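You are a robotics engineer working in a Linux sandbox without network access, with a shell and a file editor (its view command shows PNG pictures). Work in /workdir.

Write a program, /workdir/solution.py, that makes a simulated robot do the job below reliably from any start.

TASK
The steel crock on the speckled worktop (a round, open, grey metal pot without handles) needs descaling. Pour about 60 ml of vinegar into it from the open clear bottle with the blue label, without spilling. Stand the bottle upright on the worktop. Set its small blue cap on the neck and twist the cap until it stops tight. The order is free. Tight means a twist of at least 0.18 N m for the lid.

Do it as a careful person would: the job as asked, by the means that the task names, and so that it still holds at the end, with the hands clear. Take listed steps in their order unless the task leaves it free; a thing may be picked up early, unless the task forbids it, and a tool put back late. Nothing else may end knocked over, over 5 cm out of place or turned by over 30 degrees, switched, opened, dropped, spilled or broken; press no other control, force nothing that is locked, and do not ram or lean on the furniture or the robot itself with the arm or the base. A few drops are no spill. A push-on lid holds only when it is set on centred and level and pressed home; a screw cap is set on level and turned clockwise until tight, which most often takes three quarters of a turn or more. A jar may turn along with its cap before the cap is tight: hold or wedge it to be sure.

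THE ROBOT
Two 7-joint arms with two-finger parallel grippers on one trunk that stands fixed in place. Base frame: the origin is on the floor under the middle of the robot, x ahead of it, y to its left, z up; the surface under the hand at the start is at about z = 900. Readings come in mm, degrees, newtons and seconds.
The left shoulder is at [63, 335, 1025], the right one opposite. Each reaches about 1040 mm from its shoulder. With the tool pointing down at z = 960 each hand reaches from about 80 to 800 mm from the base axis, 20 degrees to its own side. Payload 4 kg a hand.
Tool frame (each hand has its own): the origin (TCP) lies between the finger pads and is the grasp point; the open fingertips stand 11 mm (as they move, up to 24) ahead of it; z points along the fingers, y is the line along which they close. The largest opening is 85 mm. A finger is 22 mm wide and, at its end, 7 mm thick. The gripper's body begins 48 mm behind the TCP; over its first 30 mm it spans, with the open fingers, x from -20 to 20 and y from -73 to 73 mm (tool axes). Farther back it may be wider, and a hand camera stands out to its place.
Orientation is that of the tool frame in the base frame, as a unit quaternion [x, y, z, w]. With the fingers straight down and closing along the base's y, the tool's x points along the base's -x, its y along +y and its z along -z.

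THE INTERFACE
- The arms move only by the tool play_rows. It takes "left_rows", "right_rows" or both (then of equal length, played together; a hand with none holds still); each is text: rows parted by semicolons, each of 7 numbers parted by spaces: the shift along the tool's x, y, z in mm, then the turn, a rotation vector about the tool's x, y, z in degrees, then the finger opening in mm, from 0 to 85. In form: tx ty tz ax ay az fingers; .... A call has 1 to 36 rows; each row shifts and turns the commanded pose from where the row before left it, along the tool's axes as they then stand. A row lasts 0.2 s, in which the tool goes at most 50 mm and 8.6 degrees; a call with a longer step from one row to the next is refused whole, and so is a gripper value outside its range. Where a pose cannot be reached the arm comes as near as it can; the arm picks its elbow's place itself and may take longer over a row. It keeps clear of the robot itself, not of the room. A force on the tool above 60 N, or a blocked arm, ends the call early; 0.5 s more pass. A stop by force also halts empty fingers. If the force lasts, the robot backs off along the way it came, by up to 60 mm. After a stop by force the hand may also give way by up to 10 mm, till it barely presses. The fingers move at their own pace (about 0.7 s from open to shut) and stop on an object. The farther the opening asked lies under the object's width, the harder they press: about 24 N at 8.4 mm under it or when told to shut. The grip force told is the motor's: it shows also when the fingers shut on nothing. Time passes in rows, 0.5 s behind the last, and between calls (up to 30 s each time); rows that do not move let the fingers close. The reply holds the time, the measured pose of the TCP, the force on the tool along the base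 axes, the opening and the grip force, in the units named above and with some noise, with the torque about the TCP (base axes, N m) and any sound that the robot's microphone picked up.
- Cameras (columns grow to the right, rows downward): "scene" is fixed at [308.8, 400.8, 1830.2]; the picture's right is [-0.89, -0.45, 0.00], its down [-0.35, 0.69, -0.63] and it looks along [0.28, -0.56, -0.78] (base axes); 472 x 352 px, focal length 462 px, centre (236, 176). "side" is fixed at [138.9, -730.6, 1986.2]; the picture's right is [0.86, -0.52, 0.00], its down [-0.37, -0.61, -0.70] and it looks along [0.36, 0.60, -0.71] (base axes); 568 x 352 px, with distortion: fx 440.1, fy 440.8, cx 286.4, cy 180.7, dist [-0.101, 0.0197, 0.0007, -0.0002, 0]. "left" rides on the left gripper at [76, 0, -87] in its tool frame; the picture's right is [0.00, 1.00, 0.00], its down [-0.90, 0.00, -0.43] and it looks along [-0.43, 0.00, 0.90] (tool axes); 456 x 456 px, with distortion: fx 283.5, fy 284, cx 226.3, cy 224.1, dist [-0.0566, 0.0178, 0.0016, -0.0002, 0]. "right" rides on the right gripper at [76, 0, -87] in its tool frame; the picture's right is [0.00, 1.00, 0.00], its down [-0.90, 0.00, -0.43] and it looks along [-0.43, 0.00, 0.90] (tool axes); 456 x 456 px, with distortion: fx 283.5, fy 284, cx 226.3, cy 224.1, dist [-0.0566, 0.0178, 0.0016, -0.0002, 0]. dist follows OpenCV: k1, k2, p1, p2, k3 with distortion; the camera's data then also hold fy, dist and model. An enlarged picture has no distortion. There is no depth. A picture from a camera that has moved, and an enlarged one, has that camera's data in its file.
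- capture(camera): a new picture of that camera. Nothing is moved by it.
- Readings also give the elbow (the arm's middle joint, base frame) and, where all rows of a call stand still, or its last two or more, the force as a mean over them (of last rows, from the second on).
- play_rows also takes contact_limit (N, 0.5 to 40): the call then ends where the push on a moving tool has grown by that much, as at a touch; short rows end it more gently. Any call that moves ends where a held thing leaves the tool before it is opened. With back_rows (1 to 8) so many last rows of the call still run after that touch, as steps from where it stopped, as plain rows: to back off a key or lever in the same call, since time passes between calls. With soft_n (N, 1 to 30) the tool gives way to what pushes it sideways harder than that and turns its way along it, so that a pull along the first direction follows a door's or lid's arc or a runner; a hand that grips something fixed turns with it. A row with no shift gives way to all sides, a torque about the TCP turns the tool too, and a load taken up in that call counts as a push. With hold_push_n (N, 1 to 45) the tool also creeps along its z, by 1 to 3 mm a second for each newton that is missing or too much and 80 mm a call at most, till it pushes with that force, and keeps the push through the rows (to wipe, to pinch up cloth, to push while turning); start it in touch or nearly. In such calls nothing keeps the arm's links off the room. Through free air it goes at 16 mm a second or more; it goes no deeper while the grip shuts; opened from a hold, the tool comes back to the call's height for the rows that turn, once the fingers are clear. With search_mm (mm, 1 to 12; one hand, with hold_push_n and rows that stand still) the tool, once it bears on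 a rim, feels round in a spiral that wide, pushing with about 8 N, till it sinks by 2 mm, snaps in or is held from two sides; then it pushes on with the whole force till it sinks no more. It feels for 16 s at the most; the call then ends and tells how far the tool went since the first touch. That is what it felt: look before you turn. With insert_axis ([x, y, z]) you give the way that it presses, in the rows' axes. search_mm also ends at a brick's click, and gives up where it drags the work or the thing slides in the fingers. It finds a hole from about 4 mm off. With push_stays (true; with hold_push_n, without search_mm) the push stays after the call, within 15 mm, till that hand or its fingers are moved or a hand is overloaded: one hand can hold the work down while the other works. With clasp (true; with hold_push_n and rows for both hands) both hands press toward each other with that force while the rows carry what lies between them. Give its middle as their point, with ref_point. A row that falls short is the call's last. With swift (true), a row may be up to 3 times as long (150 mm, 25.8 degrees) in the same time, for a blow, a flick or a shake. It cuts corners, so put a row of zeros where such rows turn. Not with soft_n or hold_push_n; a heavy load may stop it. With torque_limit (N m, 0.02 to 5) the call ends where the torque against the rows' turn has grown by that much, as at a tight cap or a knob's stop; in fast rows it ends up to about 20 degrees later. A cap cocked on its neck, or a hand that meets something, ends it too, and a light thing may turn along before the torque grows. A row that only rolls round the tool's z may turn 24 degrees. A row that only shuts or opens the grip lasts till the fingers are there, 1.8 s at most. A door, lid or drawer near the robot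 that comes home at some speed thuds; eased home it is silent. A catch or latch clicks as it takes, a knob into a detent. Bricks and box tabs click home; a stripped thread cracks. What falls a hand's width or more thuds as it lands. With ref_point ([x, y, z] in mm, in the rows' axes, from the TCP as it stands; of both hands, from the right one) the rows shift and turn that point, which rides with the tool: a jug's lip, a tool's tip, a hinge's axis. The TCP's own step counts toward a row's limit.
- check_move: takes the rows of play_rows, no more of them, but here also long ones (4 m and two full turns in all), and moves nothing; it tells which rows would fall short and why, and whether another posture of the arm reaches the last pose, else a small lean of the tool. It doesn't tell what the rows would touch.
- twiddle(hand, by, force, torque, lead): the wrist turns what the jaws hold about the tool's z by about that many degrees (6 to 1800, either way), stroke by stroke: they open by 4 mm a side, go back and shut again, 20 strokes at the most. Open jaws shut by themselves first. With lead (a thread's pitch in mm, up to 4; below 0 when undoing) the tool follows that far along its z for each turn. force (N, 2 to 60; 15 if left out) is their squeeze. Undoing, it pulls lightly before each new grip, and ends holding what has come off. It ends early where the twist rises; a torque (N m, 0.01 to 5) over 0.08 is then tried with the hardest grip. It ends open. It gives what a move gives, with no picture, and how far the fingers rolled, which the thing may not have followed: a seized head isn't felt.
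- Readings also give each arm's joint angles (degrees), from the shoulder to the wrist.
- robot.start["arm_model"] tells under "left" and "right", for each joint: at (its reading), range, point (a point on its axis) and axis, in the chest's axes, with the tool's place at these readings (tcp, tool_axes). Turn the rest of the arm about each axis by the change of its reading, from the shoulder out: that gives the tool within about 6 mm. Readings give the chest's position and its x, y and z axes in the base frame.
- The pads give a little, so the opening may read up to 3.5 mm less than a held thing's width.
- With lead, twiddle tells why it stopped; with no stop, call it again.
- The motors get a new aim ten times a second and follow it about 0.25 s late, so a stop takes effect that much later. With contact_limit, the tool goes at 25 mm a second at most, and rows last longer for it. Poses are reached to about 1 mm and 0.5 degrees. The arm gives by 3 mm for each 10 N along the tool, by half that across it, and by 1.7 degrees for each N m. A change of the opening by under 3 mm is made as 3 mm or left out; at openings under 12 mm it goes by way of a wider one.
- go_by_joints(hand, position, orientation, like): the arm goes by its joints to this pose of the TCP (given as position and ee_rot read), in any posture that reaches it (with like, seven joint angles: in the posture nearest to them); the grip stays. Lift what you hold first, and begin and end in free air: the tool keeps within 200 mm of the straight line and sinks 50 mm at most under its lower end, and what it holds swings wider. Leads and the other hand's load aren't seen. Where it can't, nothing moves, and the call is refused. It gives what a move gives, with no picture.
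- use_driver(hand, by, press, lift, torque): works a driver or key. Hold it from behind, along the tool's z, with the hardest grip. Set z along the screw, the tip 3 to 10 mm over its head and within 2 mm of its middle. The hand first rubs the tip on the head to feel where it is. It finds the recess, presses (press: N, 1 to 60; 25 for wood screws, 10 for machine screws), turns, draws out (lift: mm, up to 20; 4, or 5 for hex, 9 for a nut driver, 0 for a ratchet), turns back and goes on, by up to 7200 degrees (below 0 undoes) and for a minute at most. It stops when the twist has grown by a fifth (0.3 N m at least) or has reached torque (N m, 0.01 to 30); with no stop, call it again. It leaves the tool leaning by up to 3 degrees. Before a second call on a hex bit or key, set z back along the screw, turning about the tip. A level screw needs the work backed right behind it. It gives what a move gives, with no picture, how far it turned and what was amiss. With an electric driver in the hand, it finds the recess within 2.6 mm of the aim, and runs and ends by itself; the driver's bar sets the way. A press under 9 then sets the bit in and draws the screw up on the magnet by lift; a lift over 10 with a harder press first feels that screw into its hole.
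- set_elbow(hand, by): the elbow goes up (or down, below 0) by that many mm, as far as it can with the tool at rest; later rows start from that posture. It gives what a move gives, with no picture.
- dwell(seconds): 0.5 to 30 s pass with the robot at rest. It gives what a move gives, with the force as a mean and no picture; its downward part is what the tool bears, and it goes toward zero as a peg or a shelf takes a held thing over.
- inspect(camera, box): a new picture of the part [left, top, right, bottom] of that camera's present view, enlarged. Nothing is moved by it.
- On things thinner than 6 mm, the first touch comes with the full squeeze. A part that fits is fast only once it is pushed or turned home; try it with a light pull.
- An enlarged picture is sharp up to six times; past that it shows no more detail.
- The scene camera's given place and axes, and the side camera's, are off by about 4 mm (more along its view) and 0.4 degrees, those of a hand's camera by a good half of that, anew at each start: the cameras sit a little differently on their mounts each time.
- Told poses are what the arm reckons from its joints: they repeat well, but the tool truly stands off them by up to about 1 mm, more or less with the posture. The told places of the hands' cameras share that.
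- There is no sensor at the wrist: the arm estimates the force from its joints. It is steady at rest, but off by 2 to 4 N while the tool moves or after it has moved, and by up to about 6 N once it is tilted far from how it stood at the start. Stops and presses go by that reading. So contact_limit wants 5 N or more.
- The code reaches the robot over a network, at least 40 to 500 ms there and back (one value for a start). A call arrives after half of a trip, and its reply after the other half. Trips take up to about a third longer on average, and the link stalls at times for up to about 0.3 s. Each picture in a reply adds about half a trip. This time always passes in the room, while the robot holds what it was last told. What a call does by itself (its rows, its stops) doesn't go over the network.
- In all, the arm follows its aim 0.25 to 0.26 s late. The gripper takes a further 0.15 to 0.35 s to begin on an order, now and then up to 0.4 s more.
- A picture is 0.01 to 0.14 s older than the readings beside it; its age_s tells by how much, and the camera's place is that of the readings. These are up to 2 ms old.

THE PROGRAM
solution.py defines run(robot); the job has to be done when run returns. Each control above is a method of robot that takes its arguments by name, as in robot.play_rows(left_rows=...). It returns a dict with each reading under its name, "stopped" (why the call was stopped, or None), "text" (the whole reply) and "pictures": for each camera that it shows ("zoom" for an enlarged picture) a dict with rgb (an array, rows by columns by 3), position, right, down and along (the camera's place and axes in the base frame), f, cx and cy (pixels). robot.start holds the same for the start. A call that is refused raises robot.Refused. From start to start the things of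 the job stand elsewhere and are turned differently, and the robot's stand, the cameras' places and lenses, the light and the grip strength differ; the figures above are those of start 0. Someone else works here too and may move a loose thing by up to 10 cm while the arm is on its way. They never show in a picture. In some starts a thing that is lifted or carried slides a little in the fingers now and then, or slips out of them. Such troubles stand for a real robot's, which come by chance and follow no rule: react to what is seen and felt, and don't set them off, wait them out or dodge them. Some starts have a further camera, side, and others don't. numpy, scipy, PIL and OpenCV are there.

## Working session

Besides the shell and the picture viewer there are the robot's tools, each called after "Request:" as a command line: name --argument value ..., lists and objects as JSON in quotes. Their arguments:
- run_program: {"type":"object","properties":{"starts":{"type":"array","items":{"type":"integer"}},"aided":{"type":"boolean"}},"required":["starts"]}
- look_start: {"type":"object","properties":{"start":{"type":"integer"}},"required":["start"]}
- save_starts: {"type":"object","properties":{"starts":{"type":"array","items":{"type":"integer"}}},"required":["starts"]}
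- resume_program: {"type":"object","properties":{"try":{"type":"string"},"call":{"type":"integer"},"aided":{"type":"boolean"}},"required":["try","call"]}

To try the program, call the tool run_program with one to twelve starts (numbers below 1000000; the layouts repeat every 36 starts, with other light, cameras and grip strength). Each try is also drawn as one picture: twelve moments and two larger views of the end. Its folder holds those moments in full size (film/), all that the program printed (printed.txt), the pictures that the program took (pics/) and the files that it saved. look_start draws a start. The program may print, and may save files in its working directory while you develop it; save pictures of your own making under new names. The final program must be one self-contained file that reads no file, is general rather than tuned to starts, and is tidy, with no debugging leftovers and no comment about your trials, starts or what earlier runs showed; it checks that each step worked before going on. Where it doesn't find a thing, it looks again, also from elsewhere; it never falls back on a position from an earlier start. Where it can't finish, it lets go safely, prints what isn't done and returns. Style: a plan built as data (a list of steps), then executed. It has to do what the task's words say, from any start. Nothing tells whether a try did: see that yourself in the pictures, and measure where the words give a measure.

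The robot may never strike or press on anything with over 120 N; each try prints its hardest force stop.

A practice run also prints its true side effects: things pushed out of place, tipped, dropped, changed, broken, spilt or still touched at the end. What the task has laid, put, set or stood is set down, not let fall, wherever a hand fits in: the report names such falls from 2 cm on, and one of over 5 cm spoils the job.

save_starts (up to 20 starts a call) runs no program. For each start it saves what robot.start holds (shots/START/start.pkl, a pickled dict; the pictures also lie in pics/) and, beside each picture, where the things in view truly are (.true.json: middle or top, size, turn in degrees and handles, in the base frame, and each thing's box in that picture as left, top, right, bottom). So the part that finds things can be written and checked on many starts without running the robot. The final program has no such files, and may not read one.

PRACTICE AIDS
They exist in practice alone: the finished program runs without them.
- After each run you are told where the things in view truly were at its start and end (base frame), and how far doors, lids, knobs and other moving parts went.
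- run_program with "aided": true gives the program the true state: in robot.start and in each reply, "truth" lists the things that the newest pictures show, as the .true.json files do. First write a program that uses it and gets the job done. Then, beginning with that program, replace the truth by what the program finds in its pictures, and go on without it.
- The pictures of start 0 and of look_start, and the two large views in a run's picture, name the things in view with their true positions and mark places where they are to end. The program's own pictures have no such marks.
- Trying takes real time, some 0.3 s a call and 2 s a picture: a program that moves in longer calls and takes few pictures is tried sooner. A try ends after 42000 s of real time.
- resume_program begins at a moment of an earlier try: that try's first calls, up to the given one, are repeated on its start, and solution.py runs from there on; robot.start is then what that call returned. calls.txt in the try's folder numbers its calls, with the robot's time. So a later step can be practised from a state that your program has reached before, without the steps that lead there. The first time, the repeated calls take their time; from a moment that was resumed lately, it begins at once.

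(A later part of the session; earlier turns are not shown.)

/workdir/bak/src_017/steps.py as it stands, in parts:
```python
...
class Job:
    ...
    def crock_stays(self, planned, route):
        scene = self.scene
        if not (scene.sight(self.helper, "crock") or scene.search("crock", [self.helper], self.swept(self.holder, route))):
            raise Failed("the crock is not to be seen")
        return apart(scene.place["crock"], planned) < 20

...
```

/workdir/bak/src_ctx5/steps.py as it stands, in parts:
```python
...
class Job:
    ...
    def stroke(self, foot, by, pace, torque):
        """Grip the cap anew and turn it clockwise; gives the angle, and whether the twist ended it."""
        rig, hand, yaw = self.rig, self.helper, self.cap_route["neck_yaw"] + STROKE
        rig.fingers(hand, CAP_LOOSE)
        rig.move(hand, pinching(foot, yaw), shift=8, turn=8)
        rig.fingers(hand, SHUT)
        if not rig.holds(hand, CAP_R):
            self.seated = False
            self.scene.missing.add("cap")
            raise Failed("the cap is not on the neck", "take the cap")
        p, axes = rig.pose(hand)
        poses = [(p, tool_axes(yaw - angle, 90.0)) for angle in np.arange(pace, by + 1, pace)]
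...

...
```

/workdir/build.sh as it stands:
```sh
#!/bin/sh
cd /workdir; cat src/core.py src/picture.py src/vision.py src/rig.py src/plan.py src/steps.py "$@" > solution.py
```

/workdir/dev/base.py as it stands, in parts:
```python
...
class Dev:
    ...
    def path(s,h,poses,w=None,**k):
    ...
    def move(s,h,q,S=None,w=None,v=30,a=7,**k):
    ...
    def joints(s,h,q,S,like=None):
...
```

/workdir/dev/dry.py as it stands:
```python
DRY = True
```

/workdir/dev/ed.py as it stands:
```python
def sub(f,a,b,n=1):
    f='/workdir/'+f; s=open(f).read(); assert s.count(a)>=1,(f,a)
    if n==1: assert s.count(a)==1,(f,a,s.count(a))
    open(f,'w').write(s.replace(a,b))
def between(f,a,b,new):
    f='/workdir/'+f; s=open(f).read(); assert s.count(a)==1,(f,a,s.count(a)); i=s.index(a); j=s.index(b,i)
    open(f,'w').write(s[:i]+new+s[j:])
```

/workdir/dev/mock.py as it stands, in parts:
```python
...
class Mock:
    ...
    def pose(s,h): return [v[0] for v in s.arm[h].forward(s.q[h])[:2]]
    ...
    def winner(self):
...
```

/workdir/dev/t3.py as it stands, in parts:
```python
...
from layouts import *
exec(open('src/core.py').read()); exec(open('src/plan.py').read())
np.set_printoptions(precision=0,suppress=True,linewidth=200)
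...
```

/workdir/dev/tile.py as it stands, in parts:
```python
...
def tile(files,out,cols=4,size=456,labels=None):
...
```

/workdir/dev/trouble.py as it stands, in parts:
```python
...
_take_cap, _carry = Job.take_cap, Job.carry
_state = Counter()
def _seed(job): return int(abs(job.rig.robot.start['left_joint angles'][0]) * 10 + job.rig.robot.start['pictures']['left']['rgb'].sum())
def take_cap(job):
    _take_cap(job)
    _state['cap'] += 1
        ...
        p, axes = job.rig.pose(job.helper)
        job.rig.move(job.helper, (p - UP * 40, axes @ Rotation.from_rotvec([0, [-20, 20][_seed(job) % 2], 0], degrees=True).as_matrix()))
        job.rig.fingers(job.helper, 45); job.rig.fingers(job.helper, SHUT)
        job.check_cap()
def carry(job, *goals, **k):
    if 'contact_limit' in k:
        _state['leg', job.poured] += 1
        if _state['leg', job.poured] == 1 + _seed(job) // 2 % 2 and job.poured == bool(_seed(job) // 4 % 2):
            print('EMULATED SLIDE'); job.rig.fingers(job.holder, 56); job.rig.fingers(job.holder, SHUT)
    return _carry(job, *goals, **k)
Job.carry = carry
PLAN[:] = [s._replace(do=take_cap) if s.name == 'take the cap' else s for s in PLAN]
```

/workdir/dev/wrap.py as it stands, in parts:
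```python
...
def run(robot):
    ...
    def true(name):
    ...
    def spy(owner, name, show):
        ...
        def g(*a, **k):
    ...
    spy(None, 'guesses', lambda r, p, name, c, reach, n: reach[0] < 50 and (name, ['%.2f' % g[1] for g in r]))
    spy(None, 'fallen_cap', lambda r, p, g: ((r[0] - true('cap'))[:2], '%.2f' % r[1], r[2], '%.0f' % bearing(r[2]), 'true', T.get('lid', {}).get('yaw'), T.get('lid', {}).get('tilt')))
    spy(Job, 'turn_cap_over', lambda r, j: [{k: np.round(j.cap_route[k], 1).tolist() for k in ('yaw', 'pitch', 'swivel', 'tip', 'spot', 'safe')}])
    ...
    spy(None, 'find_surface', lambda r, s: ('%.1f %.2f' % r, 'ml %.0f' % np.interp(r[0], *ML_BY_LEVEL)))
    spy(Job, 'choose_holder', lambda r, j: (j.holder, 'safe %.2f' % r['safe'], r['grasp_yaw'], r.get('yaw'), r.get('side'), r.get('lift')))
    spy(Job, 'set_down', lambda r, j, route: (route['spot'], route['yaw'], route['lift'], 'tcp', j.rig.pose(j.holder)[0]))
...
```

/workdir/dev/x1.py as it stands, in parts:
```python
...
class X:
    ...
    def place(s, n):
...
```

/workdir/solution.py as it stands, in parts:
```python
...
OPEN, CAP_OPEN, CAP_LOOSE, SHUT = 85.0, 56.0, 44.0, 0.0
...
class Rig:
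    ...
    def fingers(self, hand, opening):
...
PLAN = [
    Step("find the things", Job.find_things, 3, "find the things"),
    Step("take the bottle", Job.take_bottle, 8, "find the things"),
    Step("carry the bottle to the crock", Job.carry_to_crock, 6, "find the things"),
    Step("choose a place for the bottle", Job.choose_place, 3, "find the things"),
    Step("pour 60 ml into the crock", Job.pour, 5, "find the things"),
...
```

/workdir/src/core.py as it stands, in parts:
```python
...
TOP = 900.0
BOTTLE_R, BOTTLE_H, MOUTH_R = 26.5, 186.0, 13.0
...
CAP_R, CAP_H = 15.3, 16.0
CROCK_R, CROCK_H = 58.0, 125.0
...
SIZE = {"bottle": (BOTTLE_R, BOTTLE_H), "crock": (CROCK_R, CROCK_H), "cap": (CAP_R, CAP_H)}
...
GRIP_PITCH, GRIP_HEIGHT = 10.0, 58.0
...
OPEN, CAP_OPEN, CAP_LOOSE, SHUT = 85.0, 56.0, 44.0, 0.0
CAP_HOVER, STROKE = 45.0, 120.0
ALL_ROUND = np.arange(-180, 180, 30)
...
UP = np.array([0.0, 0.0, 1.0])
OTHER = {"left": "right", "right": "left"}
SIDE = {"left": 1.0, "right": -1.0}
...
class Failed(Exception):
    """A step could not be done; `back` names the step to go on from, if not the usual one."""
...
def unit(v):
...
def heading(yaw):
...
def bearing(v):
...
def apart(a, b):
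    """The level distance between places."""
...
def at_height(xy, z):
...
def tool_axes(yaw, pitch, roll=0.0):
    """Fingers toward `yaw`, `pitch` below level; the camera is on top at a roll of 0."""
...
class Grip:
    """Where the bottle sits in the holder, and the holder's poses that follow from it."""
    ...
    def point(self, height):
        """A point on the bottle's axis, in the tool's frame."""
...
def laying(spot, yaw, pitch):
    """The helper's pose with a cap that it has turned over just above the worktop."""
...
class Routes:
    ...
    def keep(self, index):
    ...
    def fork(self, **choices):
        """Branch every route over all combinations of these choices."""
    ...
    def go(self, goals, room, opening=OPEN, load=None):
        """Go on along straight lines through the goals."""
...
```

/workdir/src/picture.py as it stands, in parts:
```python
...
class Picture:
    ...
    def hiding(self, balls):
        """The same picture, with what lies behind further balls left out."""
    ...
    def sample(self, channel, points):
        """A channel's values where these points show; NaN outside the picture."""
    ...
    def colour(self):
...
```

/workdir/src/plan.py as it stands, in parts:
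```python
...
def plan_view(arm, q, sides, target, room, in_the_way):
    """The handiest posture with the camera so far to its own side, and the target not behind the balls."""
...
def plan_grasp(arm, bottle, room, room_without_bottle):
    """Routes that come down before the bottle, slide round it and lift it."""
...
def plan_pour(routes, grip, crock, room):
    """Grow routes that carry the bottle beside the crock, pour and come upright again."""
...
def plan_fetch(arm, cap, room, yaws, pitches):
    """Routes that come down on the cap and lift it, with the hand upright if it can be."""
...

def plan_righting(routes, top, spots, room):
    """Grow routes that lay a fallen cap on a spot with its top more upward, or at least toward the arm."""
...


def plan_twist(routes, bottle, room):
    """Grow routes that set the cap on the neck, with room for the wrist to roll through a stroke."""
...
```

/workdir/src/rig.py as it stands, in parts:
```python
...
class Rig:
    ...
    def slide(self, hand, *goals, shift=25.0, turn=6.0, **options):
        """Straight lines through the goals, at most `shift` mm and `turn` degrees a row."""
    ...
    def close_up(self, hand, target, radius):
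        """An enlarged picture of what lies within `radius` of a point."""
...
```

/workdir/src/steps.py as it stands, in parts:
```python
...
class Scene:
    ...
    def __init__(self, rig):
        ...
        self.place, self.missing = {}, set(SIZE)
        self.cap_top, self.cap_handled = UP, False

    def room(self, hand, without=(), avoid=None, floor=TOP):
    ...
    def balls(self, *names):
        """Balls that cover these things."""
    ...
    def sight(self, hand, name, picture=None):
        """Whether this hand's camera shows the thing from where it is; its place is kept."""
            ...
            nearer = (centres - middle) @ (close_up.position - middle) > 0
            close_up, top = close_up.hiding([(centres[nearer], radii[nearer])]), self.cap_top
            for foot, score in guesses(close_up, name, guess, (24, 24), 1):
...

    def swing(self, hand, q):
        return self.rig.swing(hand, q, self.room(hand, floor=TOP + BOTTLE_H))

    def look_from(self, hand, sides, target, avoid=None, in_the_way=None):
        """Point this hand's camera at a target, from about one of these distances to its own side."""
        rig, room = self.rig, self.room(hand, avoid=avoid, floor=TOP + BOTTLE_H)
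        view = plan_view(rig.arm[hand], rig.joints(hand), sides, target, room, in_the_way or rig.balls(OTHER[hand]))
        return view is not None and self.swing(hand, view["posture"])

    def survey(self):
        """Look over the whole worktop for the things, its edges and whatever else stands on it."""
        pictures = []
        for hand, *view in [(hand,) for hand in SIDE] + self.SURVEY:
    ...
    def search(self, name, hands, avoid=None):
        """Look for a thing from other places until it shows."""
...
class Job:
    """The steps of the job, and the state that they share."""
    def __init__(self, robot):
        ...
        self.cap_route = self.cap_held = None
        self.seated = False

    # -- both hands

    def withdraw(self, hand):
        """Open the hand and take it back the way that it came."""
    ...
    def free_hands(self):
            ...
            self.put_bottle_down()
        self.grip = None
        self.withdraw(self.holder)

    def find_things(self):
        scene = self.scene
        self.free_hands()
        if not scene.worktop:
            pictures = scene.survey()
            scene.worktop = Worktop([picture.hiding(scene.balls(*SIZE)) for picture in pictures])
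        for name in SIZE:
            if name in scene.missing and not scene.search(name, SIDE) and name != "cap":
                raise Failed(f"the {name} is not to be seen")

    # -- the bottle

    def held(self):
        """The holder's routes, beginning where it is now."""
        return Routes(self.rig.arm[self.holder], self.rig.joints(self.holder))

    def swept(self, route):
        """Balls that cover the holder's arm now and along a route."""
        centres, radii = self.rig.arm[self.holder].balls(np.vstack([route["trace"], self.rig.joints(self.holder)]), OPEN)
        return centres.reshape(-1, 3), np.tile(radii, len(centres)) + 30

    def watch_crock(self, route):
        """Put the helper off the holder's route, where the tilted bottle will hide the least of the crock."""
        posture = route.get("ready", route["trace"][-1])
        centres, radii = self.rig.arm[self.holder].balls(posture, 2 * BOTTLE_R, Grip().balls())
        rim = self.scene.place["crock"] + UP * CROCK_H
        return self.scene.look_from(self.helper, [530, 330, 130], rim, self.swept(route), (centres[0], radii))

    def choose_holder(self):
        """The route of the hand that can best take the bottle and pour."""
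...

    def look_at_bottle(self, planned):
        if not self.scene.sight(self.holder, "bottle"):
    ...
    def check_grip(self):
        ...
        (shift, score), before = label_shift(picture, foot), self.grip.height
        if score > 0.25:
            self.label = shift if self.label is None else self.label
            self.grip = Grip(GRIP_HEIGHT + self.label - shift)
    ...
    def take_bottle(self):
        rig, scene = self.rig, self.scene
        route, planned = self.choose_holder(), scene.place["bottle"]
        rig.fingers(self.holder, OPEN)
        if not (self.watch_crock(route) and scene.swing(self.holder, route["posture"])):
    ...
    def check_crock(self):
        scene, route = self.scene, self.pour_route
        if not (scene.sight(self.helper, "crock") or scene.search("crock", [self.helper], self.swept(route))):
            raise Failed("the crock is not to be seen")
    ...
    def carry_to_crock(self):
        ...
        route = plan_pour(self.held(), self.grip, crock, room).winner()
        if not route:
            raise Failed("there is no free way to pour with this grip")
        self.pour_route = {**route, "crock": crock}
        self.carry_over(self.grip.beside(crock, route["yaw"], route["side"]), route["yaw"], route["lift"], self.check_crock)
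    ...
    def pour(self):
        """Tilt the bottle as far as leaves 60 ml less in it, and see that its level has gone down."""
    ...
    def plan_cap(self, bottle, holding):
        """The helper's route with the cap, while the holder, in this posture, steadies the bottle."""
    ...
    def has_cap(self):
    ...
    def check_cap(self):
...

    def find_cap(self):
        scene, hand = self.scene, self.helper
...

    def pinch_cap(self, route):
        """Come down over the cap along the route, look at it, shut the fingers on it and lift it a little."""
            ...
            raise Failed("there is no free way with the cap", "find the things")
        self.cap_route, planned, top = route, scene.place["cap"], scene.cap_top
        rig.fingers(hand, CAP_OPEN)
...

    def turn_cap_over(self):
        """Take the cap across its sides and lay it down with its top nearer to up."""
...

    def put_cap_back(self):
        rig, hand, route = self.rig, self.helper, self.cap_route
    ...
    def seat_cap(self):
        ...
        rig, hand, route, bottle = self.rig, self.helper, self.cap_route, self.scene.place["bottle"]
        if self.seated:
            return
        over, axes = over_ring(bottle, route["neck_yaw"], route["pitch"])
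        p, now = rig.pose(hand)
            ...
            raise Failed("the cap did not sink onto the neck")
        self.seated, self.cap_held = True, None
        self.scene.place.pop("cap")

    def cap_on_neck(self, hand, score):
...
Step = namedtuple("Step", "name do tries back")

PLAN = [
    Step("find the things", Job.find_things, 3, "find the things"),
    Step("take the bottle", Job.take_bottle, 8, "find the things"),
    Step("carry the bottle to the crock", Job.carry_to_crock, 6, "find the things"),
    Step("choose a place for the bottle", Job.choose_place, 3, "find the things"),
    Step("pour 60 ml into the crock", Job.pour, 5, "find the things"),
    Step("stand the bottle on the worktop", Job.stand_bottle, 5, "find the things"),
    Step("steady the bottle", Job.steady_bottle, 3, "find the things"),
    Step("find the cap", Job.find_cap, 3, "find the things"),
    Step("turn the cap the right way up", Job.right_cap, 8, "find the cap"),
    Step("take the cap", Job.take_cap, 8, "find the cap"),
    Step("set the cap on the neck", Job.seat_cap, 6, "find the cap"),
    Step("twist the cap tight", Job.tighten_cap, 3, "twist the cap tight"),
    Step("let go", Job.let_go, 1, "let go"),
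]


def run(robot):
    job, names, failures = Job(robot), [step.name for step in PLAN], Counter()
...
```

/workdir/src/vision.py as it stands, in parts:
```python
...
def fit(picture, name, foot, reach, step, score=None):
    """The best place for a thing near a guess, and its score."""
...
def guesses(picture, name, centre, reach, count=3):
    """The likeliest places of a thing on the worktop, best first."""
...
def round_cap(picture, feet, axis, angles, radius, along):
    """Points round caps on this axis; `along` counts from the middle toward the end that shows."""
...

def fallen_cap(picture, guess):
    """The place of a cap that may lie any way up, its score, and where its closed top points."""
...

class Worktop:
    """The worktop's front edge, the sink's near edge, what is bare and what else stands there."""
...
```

View /workdir/v/c6.png

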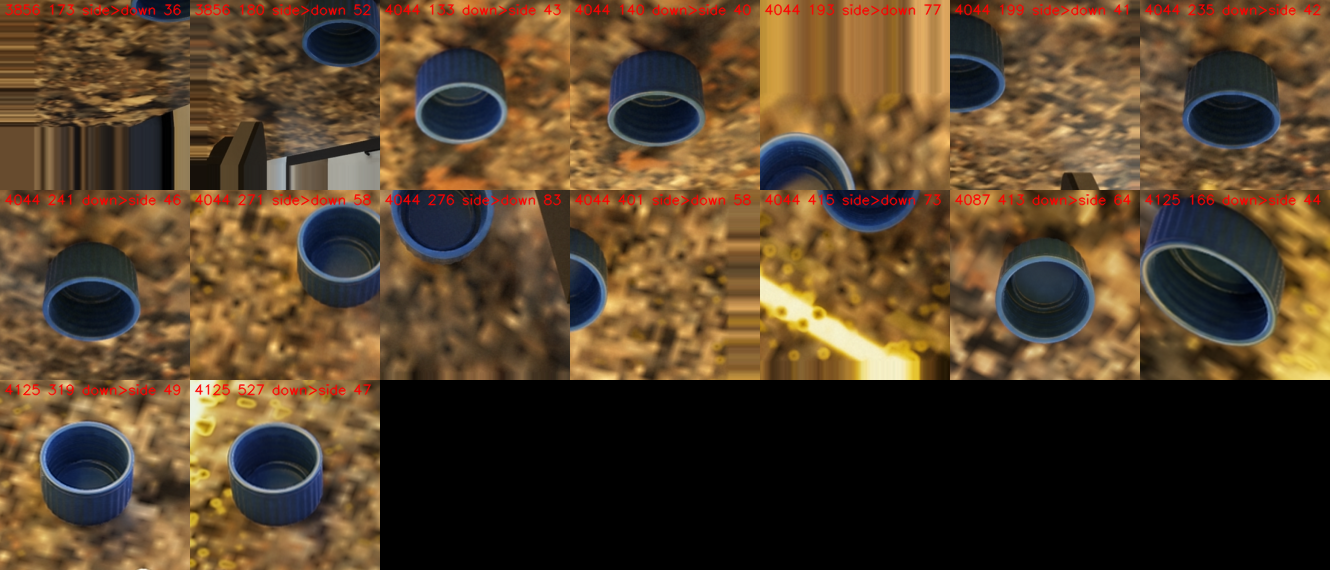

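```bash
cd /workdir/dev; python3 - <<'E'
from ed import *
between('src/vision.py','def fallen_cap(','class Worktop:','''def closed_score(picture, foot, axis):
    """Above 0 if a cap's closed top points along this axis: that end is plain, the other dark inside a bright rim."""
    radii, angles = np.arange(2, CAP_R, 0.5), np.arange(-175, 180, 10)
    end = [round_cap(picture, foot[None], axis, angles, radius, CAP_H / 2 + 1)[0] for radius in radii]
    shade = np.nan_to_num(picture.sample(picture.colour[..., 2], end))
    rim = (shade[radii > 13].max(0) - shade[np.abs(radii - 11) < 1.5].mean(0))[np.abs(np.abs(angles) - 90) < 40]
    hollow = np.ptp(np.percentile(shade[radii < 11], [10, 90])) + np.median(rim)
    return max(0.5 - hollow, -0.5) * (unit(picture.position - foot) @ axis)


CAP_AXES = np.array([UP, *heading(np.arange(0, 180, 10))])


def fallen_cap(picture, guess):
    """For each of CAP_AXES: the best place for a cap on that axis, its score, and its closed_score."""
    feet, scores = zip(*(fit(picture, "cap", guess, (14, 14, 0), 3.5, partial(fallen_score, axis=axis)) for axis in CAP_AXES))
    return feet, np.array(scores), np.array([closed_score(picture, *lie) for lie in zip(feet, CAP_AXES)])


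''')
sub('src/steps.py','''        self.cap_top, self.cap_handled = UP, False
''','''        self.cap_top, self.cap_views = UP, None
''')
between('src/steps.py','''            close_up, top = close_up.hiding(''','    def swing(','''            close_up = close_up.hiding([(centres[nearer], radii[nearer])])
            for foot, score in guesses(close_up, name, guess, (24, 24), 1):
                if name == "cap" and self.cap_views is not None:
                    foot, score = self.judge_cap(close_up, foot)
                if score > looks.sure:
                    self.place[name] = foot
                    self.missing.discard(name)
                    return True
                confirmed |= name not in self.missing and score > looks.again and apart(foot, self.place[name]) < 20
        return confirmed

    def lose_cap(self):
        """From here on the cap has to be looked for anew, and it may lie any way up."""
        self.missing.add("cap")
        self.cap_views = []

    def judge_cap(self, picture, guess):
        """The place and score of a cap that may have fallen over; all views of it tell where its top points."""
        feet, scores, closed = fallen_cap(picture, guess)
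        if scores.max() <= self.LOOKS["cap"].sure:
            return guess, scores.max()
        self.cap_views = [view for view in self.cap_views if apart(view[0], guess) < 20]
        self.cap_views.append((guess, np.array([scores, closed]) / np.linalg.norm(picture.position - guess)))
        all_scores, all_closed = sum(view[1] for view in self.cap_views)
        best = np.argmax(all_scores)
        self.cap_top = CAP_AXES[best] * np.copysign(1, all_closed[best])
        return feet[best], scores.max()

''')
between('src/steps.py','    def look_from(','    def survey(','''    def look_from(self, hand, sides, target, avoid=None, in_the_way=None):
        """Point this hand's camera at a target, from about one of these distances to its own side."""
        rig, room = self.rig, self.room(hand, avoid=avoid, floor=TOP + BOTTLE_H)
        others = [name for name, foot in self.place.items() if apart(foot, target) > 20]
        centres, radii = zip(in_the_way or rig.balls(OTHER[hand]), *self.balls(*others))
        view = plan_view(rig.arm[hand], rig.joints(hand), sides, target, room, (np.vstack(centres), np.hstack(radii)))
        return view is not None and self.swing(hand, view["posture"])

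''')
between('src/steps.py','    def find_things(self):','    # -- the bottle','''    def find_things(self):
        scene = self.scene
        if not scene.worktop:
            pictures = scene.survey()
            scene.worktop = Worktop([picture.hiding(scene.balls(*SIZE)) for picture in pictures])
        for name in SIZE:
            if name in scene.missing and not scene.search(name, SIDE) and (name != "cap" or self.poured):
                raise Failed(f"the {name} is not to be seen")

    def swept(self, hand, route):
        """Balls that cover an arm now and along a route."""
        centres, radii = self.rig.arm[hand].balls(np.vstack([route["trace"], self.rig.joints(hand)]), OPEN)
        return centres.reshape(-1, 3), np.tile(radii, len(centres)) + 30

    def choose_hand(self, plan):
        """The hand with the best route by this plan, if the other one makes way; and that route."""
        options = []
        for hand in SIDE:
            route = plan(hand, (self.rig.arm[OTHER[hand]].point[:2], np.full(2, 70.0)))
            if route:
                options.append((route["worth"] - 0.3 * self.mishaps[hand], hand, route))
        if not options:
            raise Failed("neither hand has a free way")
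        return max(options, key=lambda option: option[0])[1:]

''')
between('src/steps.py','    def swept(self, route):','    def watch_crock(','')
sub('src/steps.py','rim, self.swept(route),','rim, self.swept(self.holder, route),')
sub('src/steps.py','[self.helper], self.swept(route))','[self.helper], self.swept(self.holder, route))')
between('src/steps.py','    def choose_holder(self):','    def look_at_bottle(','''    def plan_bottle(self, hand, avoid):
        """This hand's route to take the bottle and pour."""
        scene = self.scene
        room, free = scene.room(hand, avoid=avoid), scene.room(hand, ["bottle"], avoid)
        routes = plan_grasp(self.rig.arm[hand], scene.place["bottle"], room, free).best(40)
        return (routes if self.poured else plan_pour(routes, Grip(), scene.place["crock"], free)).winner()

''')
sub('src/steps.py','''        route, planned = self.choose_holder(), scene.place["bottle"]
''','''        self.holder, route = self.choose_hand(self.plan_bottle)
        self.helper, planned = OTHER[self.holder], scene.place["bottle"]
''')
sub('src/steps.py','        if score > 0.25:\n            self.label','        if score > 0.1:\n            self.label')
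sub('src/steps.py','''                break
        self.grip = None
''','''                break
        if heights[-1] > TOP + GRIP_HEIGHT + 70:
            self.scene.worktop.clutter.append((*spot[:2], CROCK_R, CROCK_H))
            raise Failed("something is under the bottle")
        self.grip = None
''')
between('src/steps.py','    def find_cap(self):','    def pinch_cap(','')
between('src/steps.py','''        if not route:
            self.mishaps[self.holder] += 1
            raise Failed("there is no free way with the cap"''','        self.cap_route, planned','')
between('src/steps.py','    def turn_cap_over(self):','    def put_cap_back(','''    def plan_cap_turn(self, hand, avoid):
        """This hand's route to give a fallen cap a quarter turn, or else to lay it down handier for one."""
        scene, arm = self.scene, self.rig.arm[hand]
        cap, top, room = scene.place["cap"], scene.cap_top, scene.room(hand, ["cap"], avoid)
        yaws = ALL_ROUND if abs(top[2]) > 0.5 else bearing(top) + np.array([0, 180])
        spots = np.vstack([scene.spots("cap"), cap])
        spots[:, 2] = np.abs(apart(spots, arm.point[0]) - 500) / 800 + apart(spots, cap) / 2000
        spots = spots[np.argsort(spots[:, 2])[:6]]
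        for pitches, tips in ([33, 123], [-90, 90]), ([90, 66, 114], [0]):
            route = plan_righting(plan_fetch(arm, cap, room, yaws, pitches), top, tips, spots, room).winner()
            if route:
                return route
        return None

    def turn_cap_over(self):
        """Take the cap across its sides and lay it down with its top nearer to up."""
        rig, scene = self.rig, self.scene
        hand, route = self.choose_hand(self.plan_cap_turn)
        self.helper, self.holder = hand, OTHER[hand]
        if not scene.look_from(self.holder, [530, 330], scene.place["cap"], self.swept(hand, route)):
            self.mishaps[hand] += 1
            raise Failed("the other arm is in the way")
        self.pinch_cap(route)
        p, axes = laying(route["spot"], route["yaw"] + route["swivel"], route["pitch"] + route["tip"])
        self.way_out[hand] = [(route["above"], axes)]
        rig.move(hand, (p + UP * CAP_HOVER, axes), (p + UP * 12, axes), shift=12)
        rig.slide(hand, (p - UP * 12, axes), shift=1.5, contact_limit=6)
        self.way_out[hand].insert(0, (p + UP * CAP_HOVER, axes))
        scene.place["cap"], self.cap_held = at_height(route["spot"], TOP), None
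        self.withdraw(hand)

    def right_cap(self):
        """Look at a cap that has been let fall with both cameras, and turn it until its top is up."""
        scene = self.scene
        for _ in range(5):
            if scene.cap_views is None:
                return
            for hand in self.holder, self.helper:
                if scene.look_from(hand, [330, 130, 530], scene.place["cap"]):
                    scene.sight(hand, "cap")
            if "cap" in scene.missing:
                raise Failed("the cap is not to be seen")
            if scene.cap_top[2] > 0.5:
                return
            self.turn_cap_over()
        raise Failed("the cap stays the wrong way up")

    def take_cap(self):
        scene, hand = self.scene, self.helper
        if self.has_cap():
            return
        self.cap_held = None
        self.withdraw(hand)
        if "cap" in scene.missing and not (scene.sight(hand, "cap") or scene.search("cap", [hand])):
            raise Failed("the cap is not to be seen", "free the hands")
        if scene.cap_top[2] < 0.5:
            raise Failed("the cap has fallen over", "free the hands")
        route = self.plan_cap(scene.place["bottle"], self.rig.joints(self.holder))
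        if not route:
            self.mishaps[self.holder] += 1
            raise Failed("there is no free way with the cap", "free the hands")
        self.pinch_cap(route)
        self.rig.move(hand, *self.way_out[hand], shift=15)
        self.check_cap()

''')
sub('src/steps.py','''        if self.seated:
            return
        over, axes''','''        over, axes''')
sub('src/steps.py','''        self.seated, self.cap_held = True, None
        self.scene.place.pop("cap")
''','''        self.cap_held, self.scene.place["cap"] = None, bottle
''')
sub('src/steps.py','''            self.seated = False
            raise Failed("the cap is not on the neck", "find the cap")''','''            raise Failed("the cap is not on the neck", "take the cap")''')
sub('src/steps.py','''        self.seated = False

''','''
''')
between('src/steps.py','PLAN = [','def run(robot)','''PLAN = [
    Step("free the hands", Job.free_hands, 4, "free the hands"),
    Step("find the things", Job.find_things, 2, "find the things"),
    Step("turn the cap the right way up", Job.right_cap, 5, "free the hands"),
    Step("take the bottle", Job.take_bottle, 8, "free the hands"),
    Step("carry the bottle to the crock", Job.carry_to_crock, 6, "free the hands"),
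    Step("choose a place for the bottle", Job.choose_place, 3, "free the hands"),
    Step("pour 60 ml into the crock", Job.pour, 5, "free the hands"),
    Step("stand the bottle on the worktop", Job.stand_bottle, 5, "free the hands"),
    Step("steady the bottle", Job.steady_bottle, 3, "free the hands"),
    Step("take the cap", Job.take_cap, 8, "take the cap"),
    Step("set the cap on the neck", Job.seat_cap, 6, "take the cap"),
    Step("twist the cap tight", Job.tighten_cap, 3, "twist the cap tight"),
    Step("let go", Job.let_go, 1, "let go"),
]


''')
between('src/plan.py','def plan_righting(','def plan_twist(','''def plan_righting(routes, top, tips, spots, room):
    """Grow routes that lay a fallen cap on a spot with its top more upward, or at least toward the arm."""
    def new_top():
        axes = tool_axes(routes["yaw"] + routes["swivel"], routes["pitch"] + routes["tip"])
        return np.einsum("nij,nj->ni", axes, top @ routes.axes)

    routes.fork(tip=tips, swivel=[0])
    routes.keep((np.abs(routes["pitch"] + routes["tip"] - 78) < 46) & (new_top()[:, 2] > top[2] - 0.5))
    routes.best(50).fork(spot=spots, swivel=np.arange(-150, 151, 30))
    toward_arm = heading(bearing(routes.arm.point[0] - routes["spot"]))
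    routes.cost += routes["spot"][:, 2] - (new_top() * (2 * UP + 0.4 * toward_arm)).sum(1)
    p, axes = laying(routes["spot"], routes["yaw"] + routes["swivel"], routes["pitch"] + routes["tip"])
    way = [p + UP * CAP_HOVER, p + UP * 5, p + UP * CAP_HOVER, routes["above"]]
    return routes.go([(point, axes) for point in way], room, CAP_OPEN)


''')
sub('dev/wrap.py',"""    spy(None, 'fallen_cap', lambda r, p, g: ((r[0] - true('cap'))[:2], '%.2f' % r[1], r[2], '%.0f' % bearing(r[2]), 'true',""","""    spy(Scene, 'judge_cap', lambda r, s, p, g: ((r[0] - true('cap'))[:2], '%.2f' % r[1], s.cap_top, '%.0f' % bearing(s.cap_top), len(s.cap_views), 'true',""")
sub('dev/wrap.py',"""    spy(Job, 'choose_holder', lambda r, j: (j.holder, 'safe %.2f' % r['safe'], r['grasp_yaw'], r.get('yaw'), r.get('side'), r.get('lift')))""","""    spy(Job, 'choose_hand', lambda r, j, plan: (r[0], 'safe %.2f' % r[1]['safe'], r[1].get('grasp_yaw'), r[1].get('yaw'), r[1].get('side'), r[1].get('lift')))""")
E
grep -n "find the things\|seated" ../src/steps.py; timeout 500 python3 mock.py 0 4 26 2>&1 | tail -5
```

```text
598:    Step("find the things", Job.find_things, 2, "find the things"),
4 0 r pour [('0.73', 35)] spot [477. 220.] cap 1.37 pitch 90 slack 13 short 0.0 calls 89 hops 23 16s ['Done.']
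26 0 l pour [('0.73', 35)] spot [ 467. -180.] cap 1.50 pitch 90 slack 17 short 0.0 calls 84 hops 21 13s ['Done.']
```

```bash
cd /workdir; python3 - <<'E'
import sys; sys.path.insert(0,'dev')
from ed import *
between('dev/trouble.py','def carry(job','Job.carry = carry','''def carry(job, *goals, **k):
    if 'contact_limit' in k and job.rig.pose(job.holder)[0][2] < 1000:
        _state['leg'] += 1
        if _state['leg'] == 1 + _seed(job) // 2 % 2:
            print('EMULATED SLIDE'); job.rig.fingers(job.holder, 56); job.rig.fingers(job.holder, SHUT)
    return _carry(job, *goals, **k)
_init = Job.__init__
def init(job, robot): _init(job, robot); job.poured = True
Job.__init__ = init
''')
sub('dev/trouble.py',"""        job.rig.move(job.helper, (p - UP * 40, axes @ Rotation.from_rotvec([0, [-20, 20][_seed(job) % 2], 0], degrees=True).as_matrix()))
""","""        job.rig.slide(job.helper, (p - UP * 40, axes @ Rotation.from_rotvec([0, [-20, 20][_seed(job) % 2], 0], degrees=True).as_matrix()))
""")
sub('dev/trouble.py',"""PLAN[:] = [s._replace(do=take_cap) if s.name == 'take the cap' else s for s in PLAN]""","""PLAN[:] = [s._replace(do=take_cap) if s.name == 'take the cap' else s._replace(tries=2) if 'right way' in s.name else s._replace(tries=1) if 'find' in s.name else s for s in PLAN]""")
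E
./build.sh dev/dry.py dev/trouble.py dev/wrap.py; python3 -c "import ast;ast.parse(open('solution.py').read())"; cd dev; cat > mock2.py <<'E'
# offline: can a fallen cap be righted, over layouts / places / orientations?
import mock, lib
from mock import *
def trial2(n,seed):
    m=Mock(n); L=m.L; rng=np.random.default_rng(seed+100*n)
    class W:
        front,sink=L['front'],L['sink']; clutter=[(*L['plate'],115,95)]+([(*L['mug'],80,95)] if L['mug'] is not None else [])
        def room_at(s,xy):
            xy=np.array(xy); d=[xy[:,0]-s.front,s.sink-xy[:,1]]+[apart(xy,np.array(c))-c[2]+25 for c in s.clutter]+[apart(xy,m.T0[k])-SIZE[k][0]-10 for k in SIZE]
            return np.min(d,0)
    job=Job(m); sc=job.scene; sc.worktop=W(); sc.place=dict(m.T); sc.place['bottle']=np.array([L['front']+150,-200,TOP])
    while True:
        c=m.T['cap']+np.r_[rng.normal(0,90,2)-[80,0],0]
        if c[0]>L['front']+15 and c[1]<L['sink'] and all(apart(c,sc.place[k])>SIZE[k][0]+30 for k in('bottle','crock')): break
    sc.place['cap']=c; sc.cap_top=-UP if seed%2 else heading(rng.uniform(0,360)); out=[]; t=time.time()
    for i in range(5):
        if sc.cap_top[2]>.5: break
        try: h,r=job.choose_hand(job.plan_cap_turn)
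        except Failed: out.append('NONE'); break
        sc.cap_top=tool_axes(r['yaw']+r['swivel'],r['pitch']+r['tip'])@(sc.cap_top@tool_axes(r['yaw'],r['pitch'])); sc.place['cap']=at_height(r['spot'],TOP)
        out.append(f"{h[0]} {r['pitch']:.0f}{r['tip']:+.0f} s{r['swivel']:.0f} {r['safe']:.1f}")
    print(n,seed,c[:2].round(),'crock %.0f bottle %.0f'%(apart(c,sc.place['crock']),apart(c,sc.place['bottle'])),out,'%.1fs'%(time.time()-t),flush=True)
for n in map(int,sys.argv[1:]):
    for seed in 0,1: trial2(n,seed)
E
timeout 550 python3 mock2.py 0 1 2 3 4 7 9 12 19 21 26 30 31
```

```text
0 0 [561. -42.] crock 330 bottle 177 ['r 90+0 s-150 1.5', 'l 123-90 s0 1.5'] 6.3s
0 1 [581.  44.] crock 283 bottle 263 ['r 123-90 s60 1.5', 'r 123-90 s30 1.4'] 6.6s
1 0 [396.  46.] crock 430 bottle 249 ['r 123-90 s30 0.9'] 1.7s
1 1 [554.  87.] crock 349 bottle 312 ['l 33+90 s0 1.2', 'l 33+90 s-30 1.5'] 7.9s
2 0 [528. -19.] crock 229 bottle 205 ['r 90+0 s-150 1.5', 'l 123-90 s0 1.5'] 5.9s
2 1 [674. -35.] crock 117 bottle 293 ['l 123-90 s90 1.5', 'l 123-90 s0 1.5'] 5.9s
3 0 [524. -65.] crock 241 bottle 142 ['r 33+90 s-150 1.5'] 1.7s
3 1 [ 586. -125.] crock 220 bottle 128 ['l 33+90 s120 1.5', 'l 123-90 s0 1.5'] 5.6s
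4 0 [701.  32.] crock 236 bottle 319 ['l 123-90 s-60 1.5'] 1.8s
4 1 [474.  29.] crock 345 bottle 229 ['l 33+90 s0 1.5', 'l 33+90 s30 1.5'] 5.9s
7 0 [499.  14.] crock 271 bottle 224 ['r 123-90 s0 1.1'] 3.0s
7 1 [555. -44.] crock 195 bottle 199 ['l 33+90 s0 1.5', 'l 33+90 s0 1.5'] 7.0s
9 0 [545. -75.] crock 138 bottle 140 ['r 66+0 s-60 1.3', 'r 33+90 s30 1.5'] 5.3s
9 1 [468. -49.] crock 218 bottle 152 ['l 33+90 s0 1.5', 'l 33+90 s30 1.5'] 5.5s
12 0 [564.   1.] crock 339 bottle 240 ['l 123-90 s0 1.5'] 1.6s
12 1 [604.  12.] crock 305 bottle 273 ['r 123-90 s30 1.5', 'r 33+90 s30 1.4'] 7.2s
19 0 [419. 106.] crock 321 bottle 312 ['l 123-90 s0 1.5'] 2.1s
19 1 [514. 117.] crock 226 bottle 319 ['l 33+90 s0 1.5', 'l 123-90 s-30 1.5'] 7.0s
21 0 [ 642. -236.] crock 276 bottle 164 ['r 123-90 s0 1.4'] 2.0s
21 1 [425.   6.] crock 382 bottle 213 ['l 123-90 s0 1.5', 'l 123-90 s30 1.5'] 4.4s
26 0 [441.  24.] crock 368 bottle 224 ['l 123-90 s-90 0.8'] 0.6s
26 1 [583. 108.] crock 207 bottle 343 ['l 33+90 s0 1.3', 'l 33+90 s-30 1.5'] 6.9s
30 0 [590. -39.] crock 219 bottle 194 ['l 123-90 s90 1.5'] 2.7s
30 1 [ 599. -154.] crock 296 bottle 125 ['l 33+90 s120 1.5', 'l 123-90 s0 1.5'] 4.3s
31 0 [772. -80.] crock 103 bottle 269 ['NONE'] 0.1s
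31 1 [609.  43.] crock 166 bottle 254 ['l 33+90 s30 1.5', 'l 33+90 s0 1.5'] 5.7s
```

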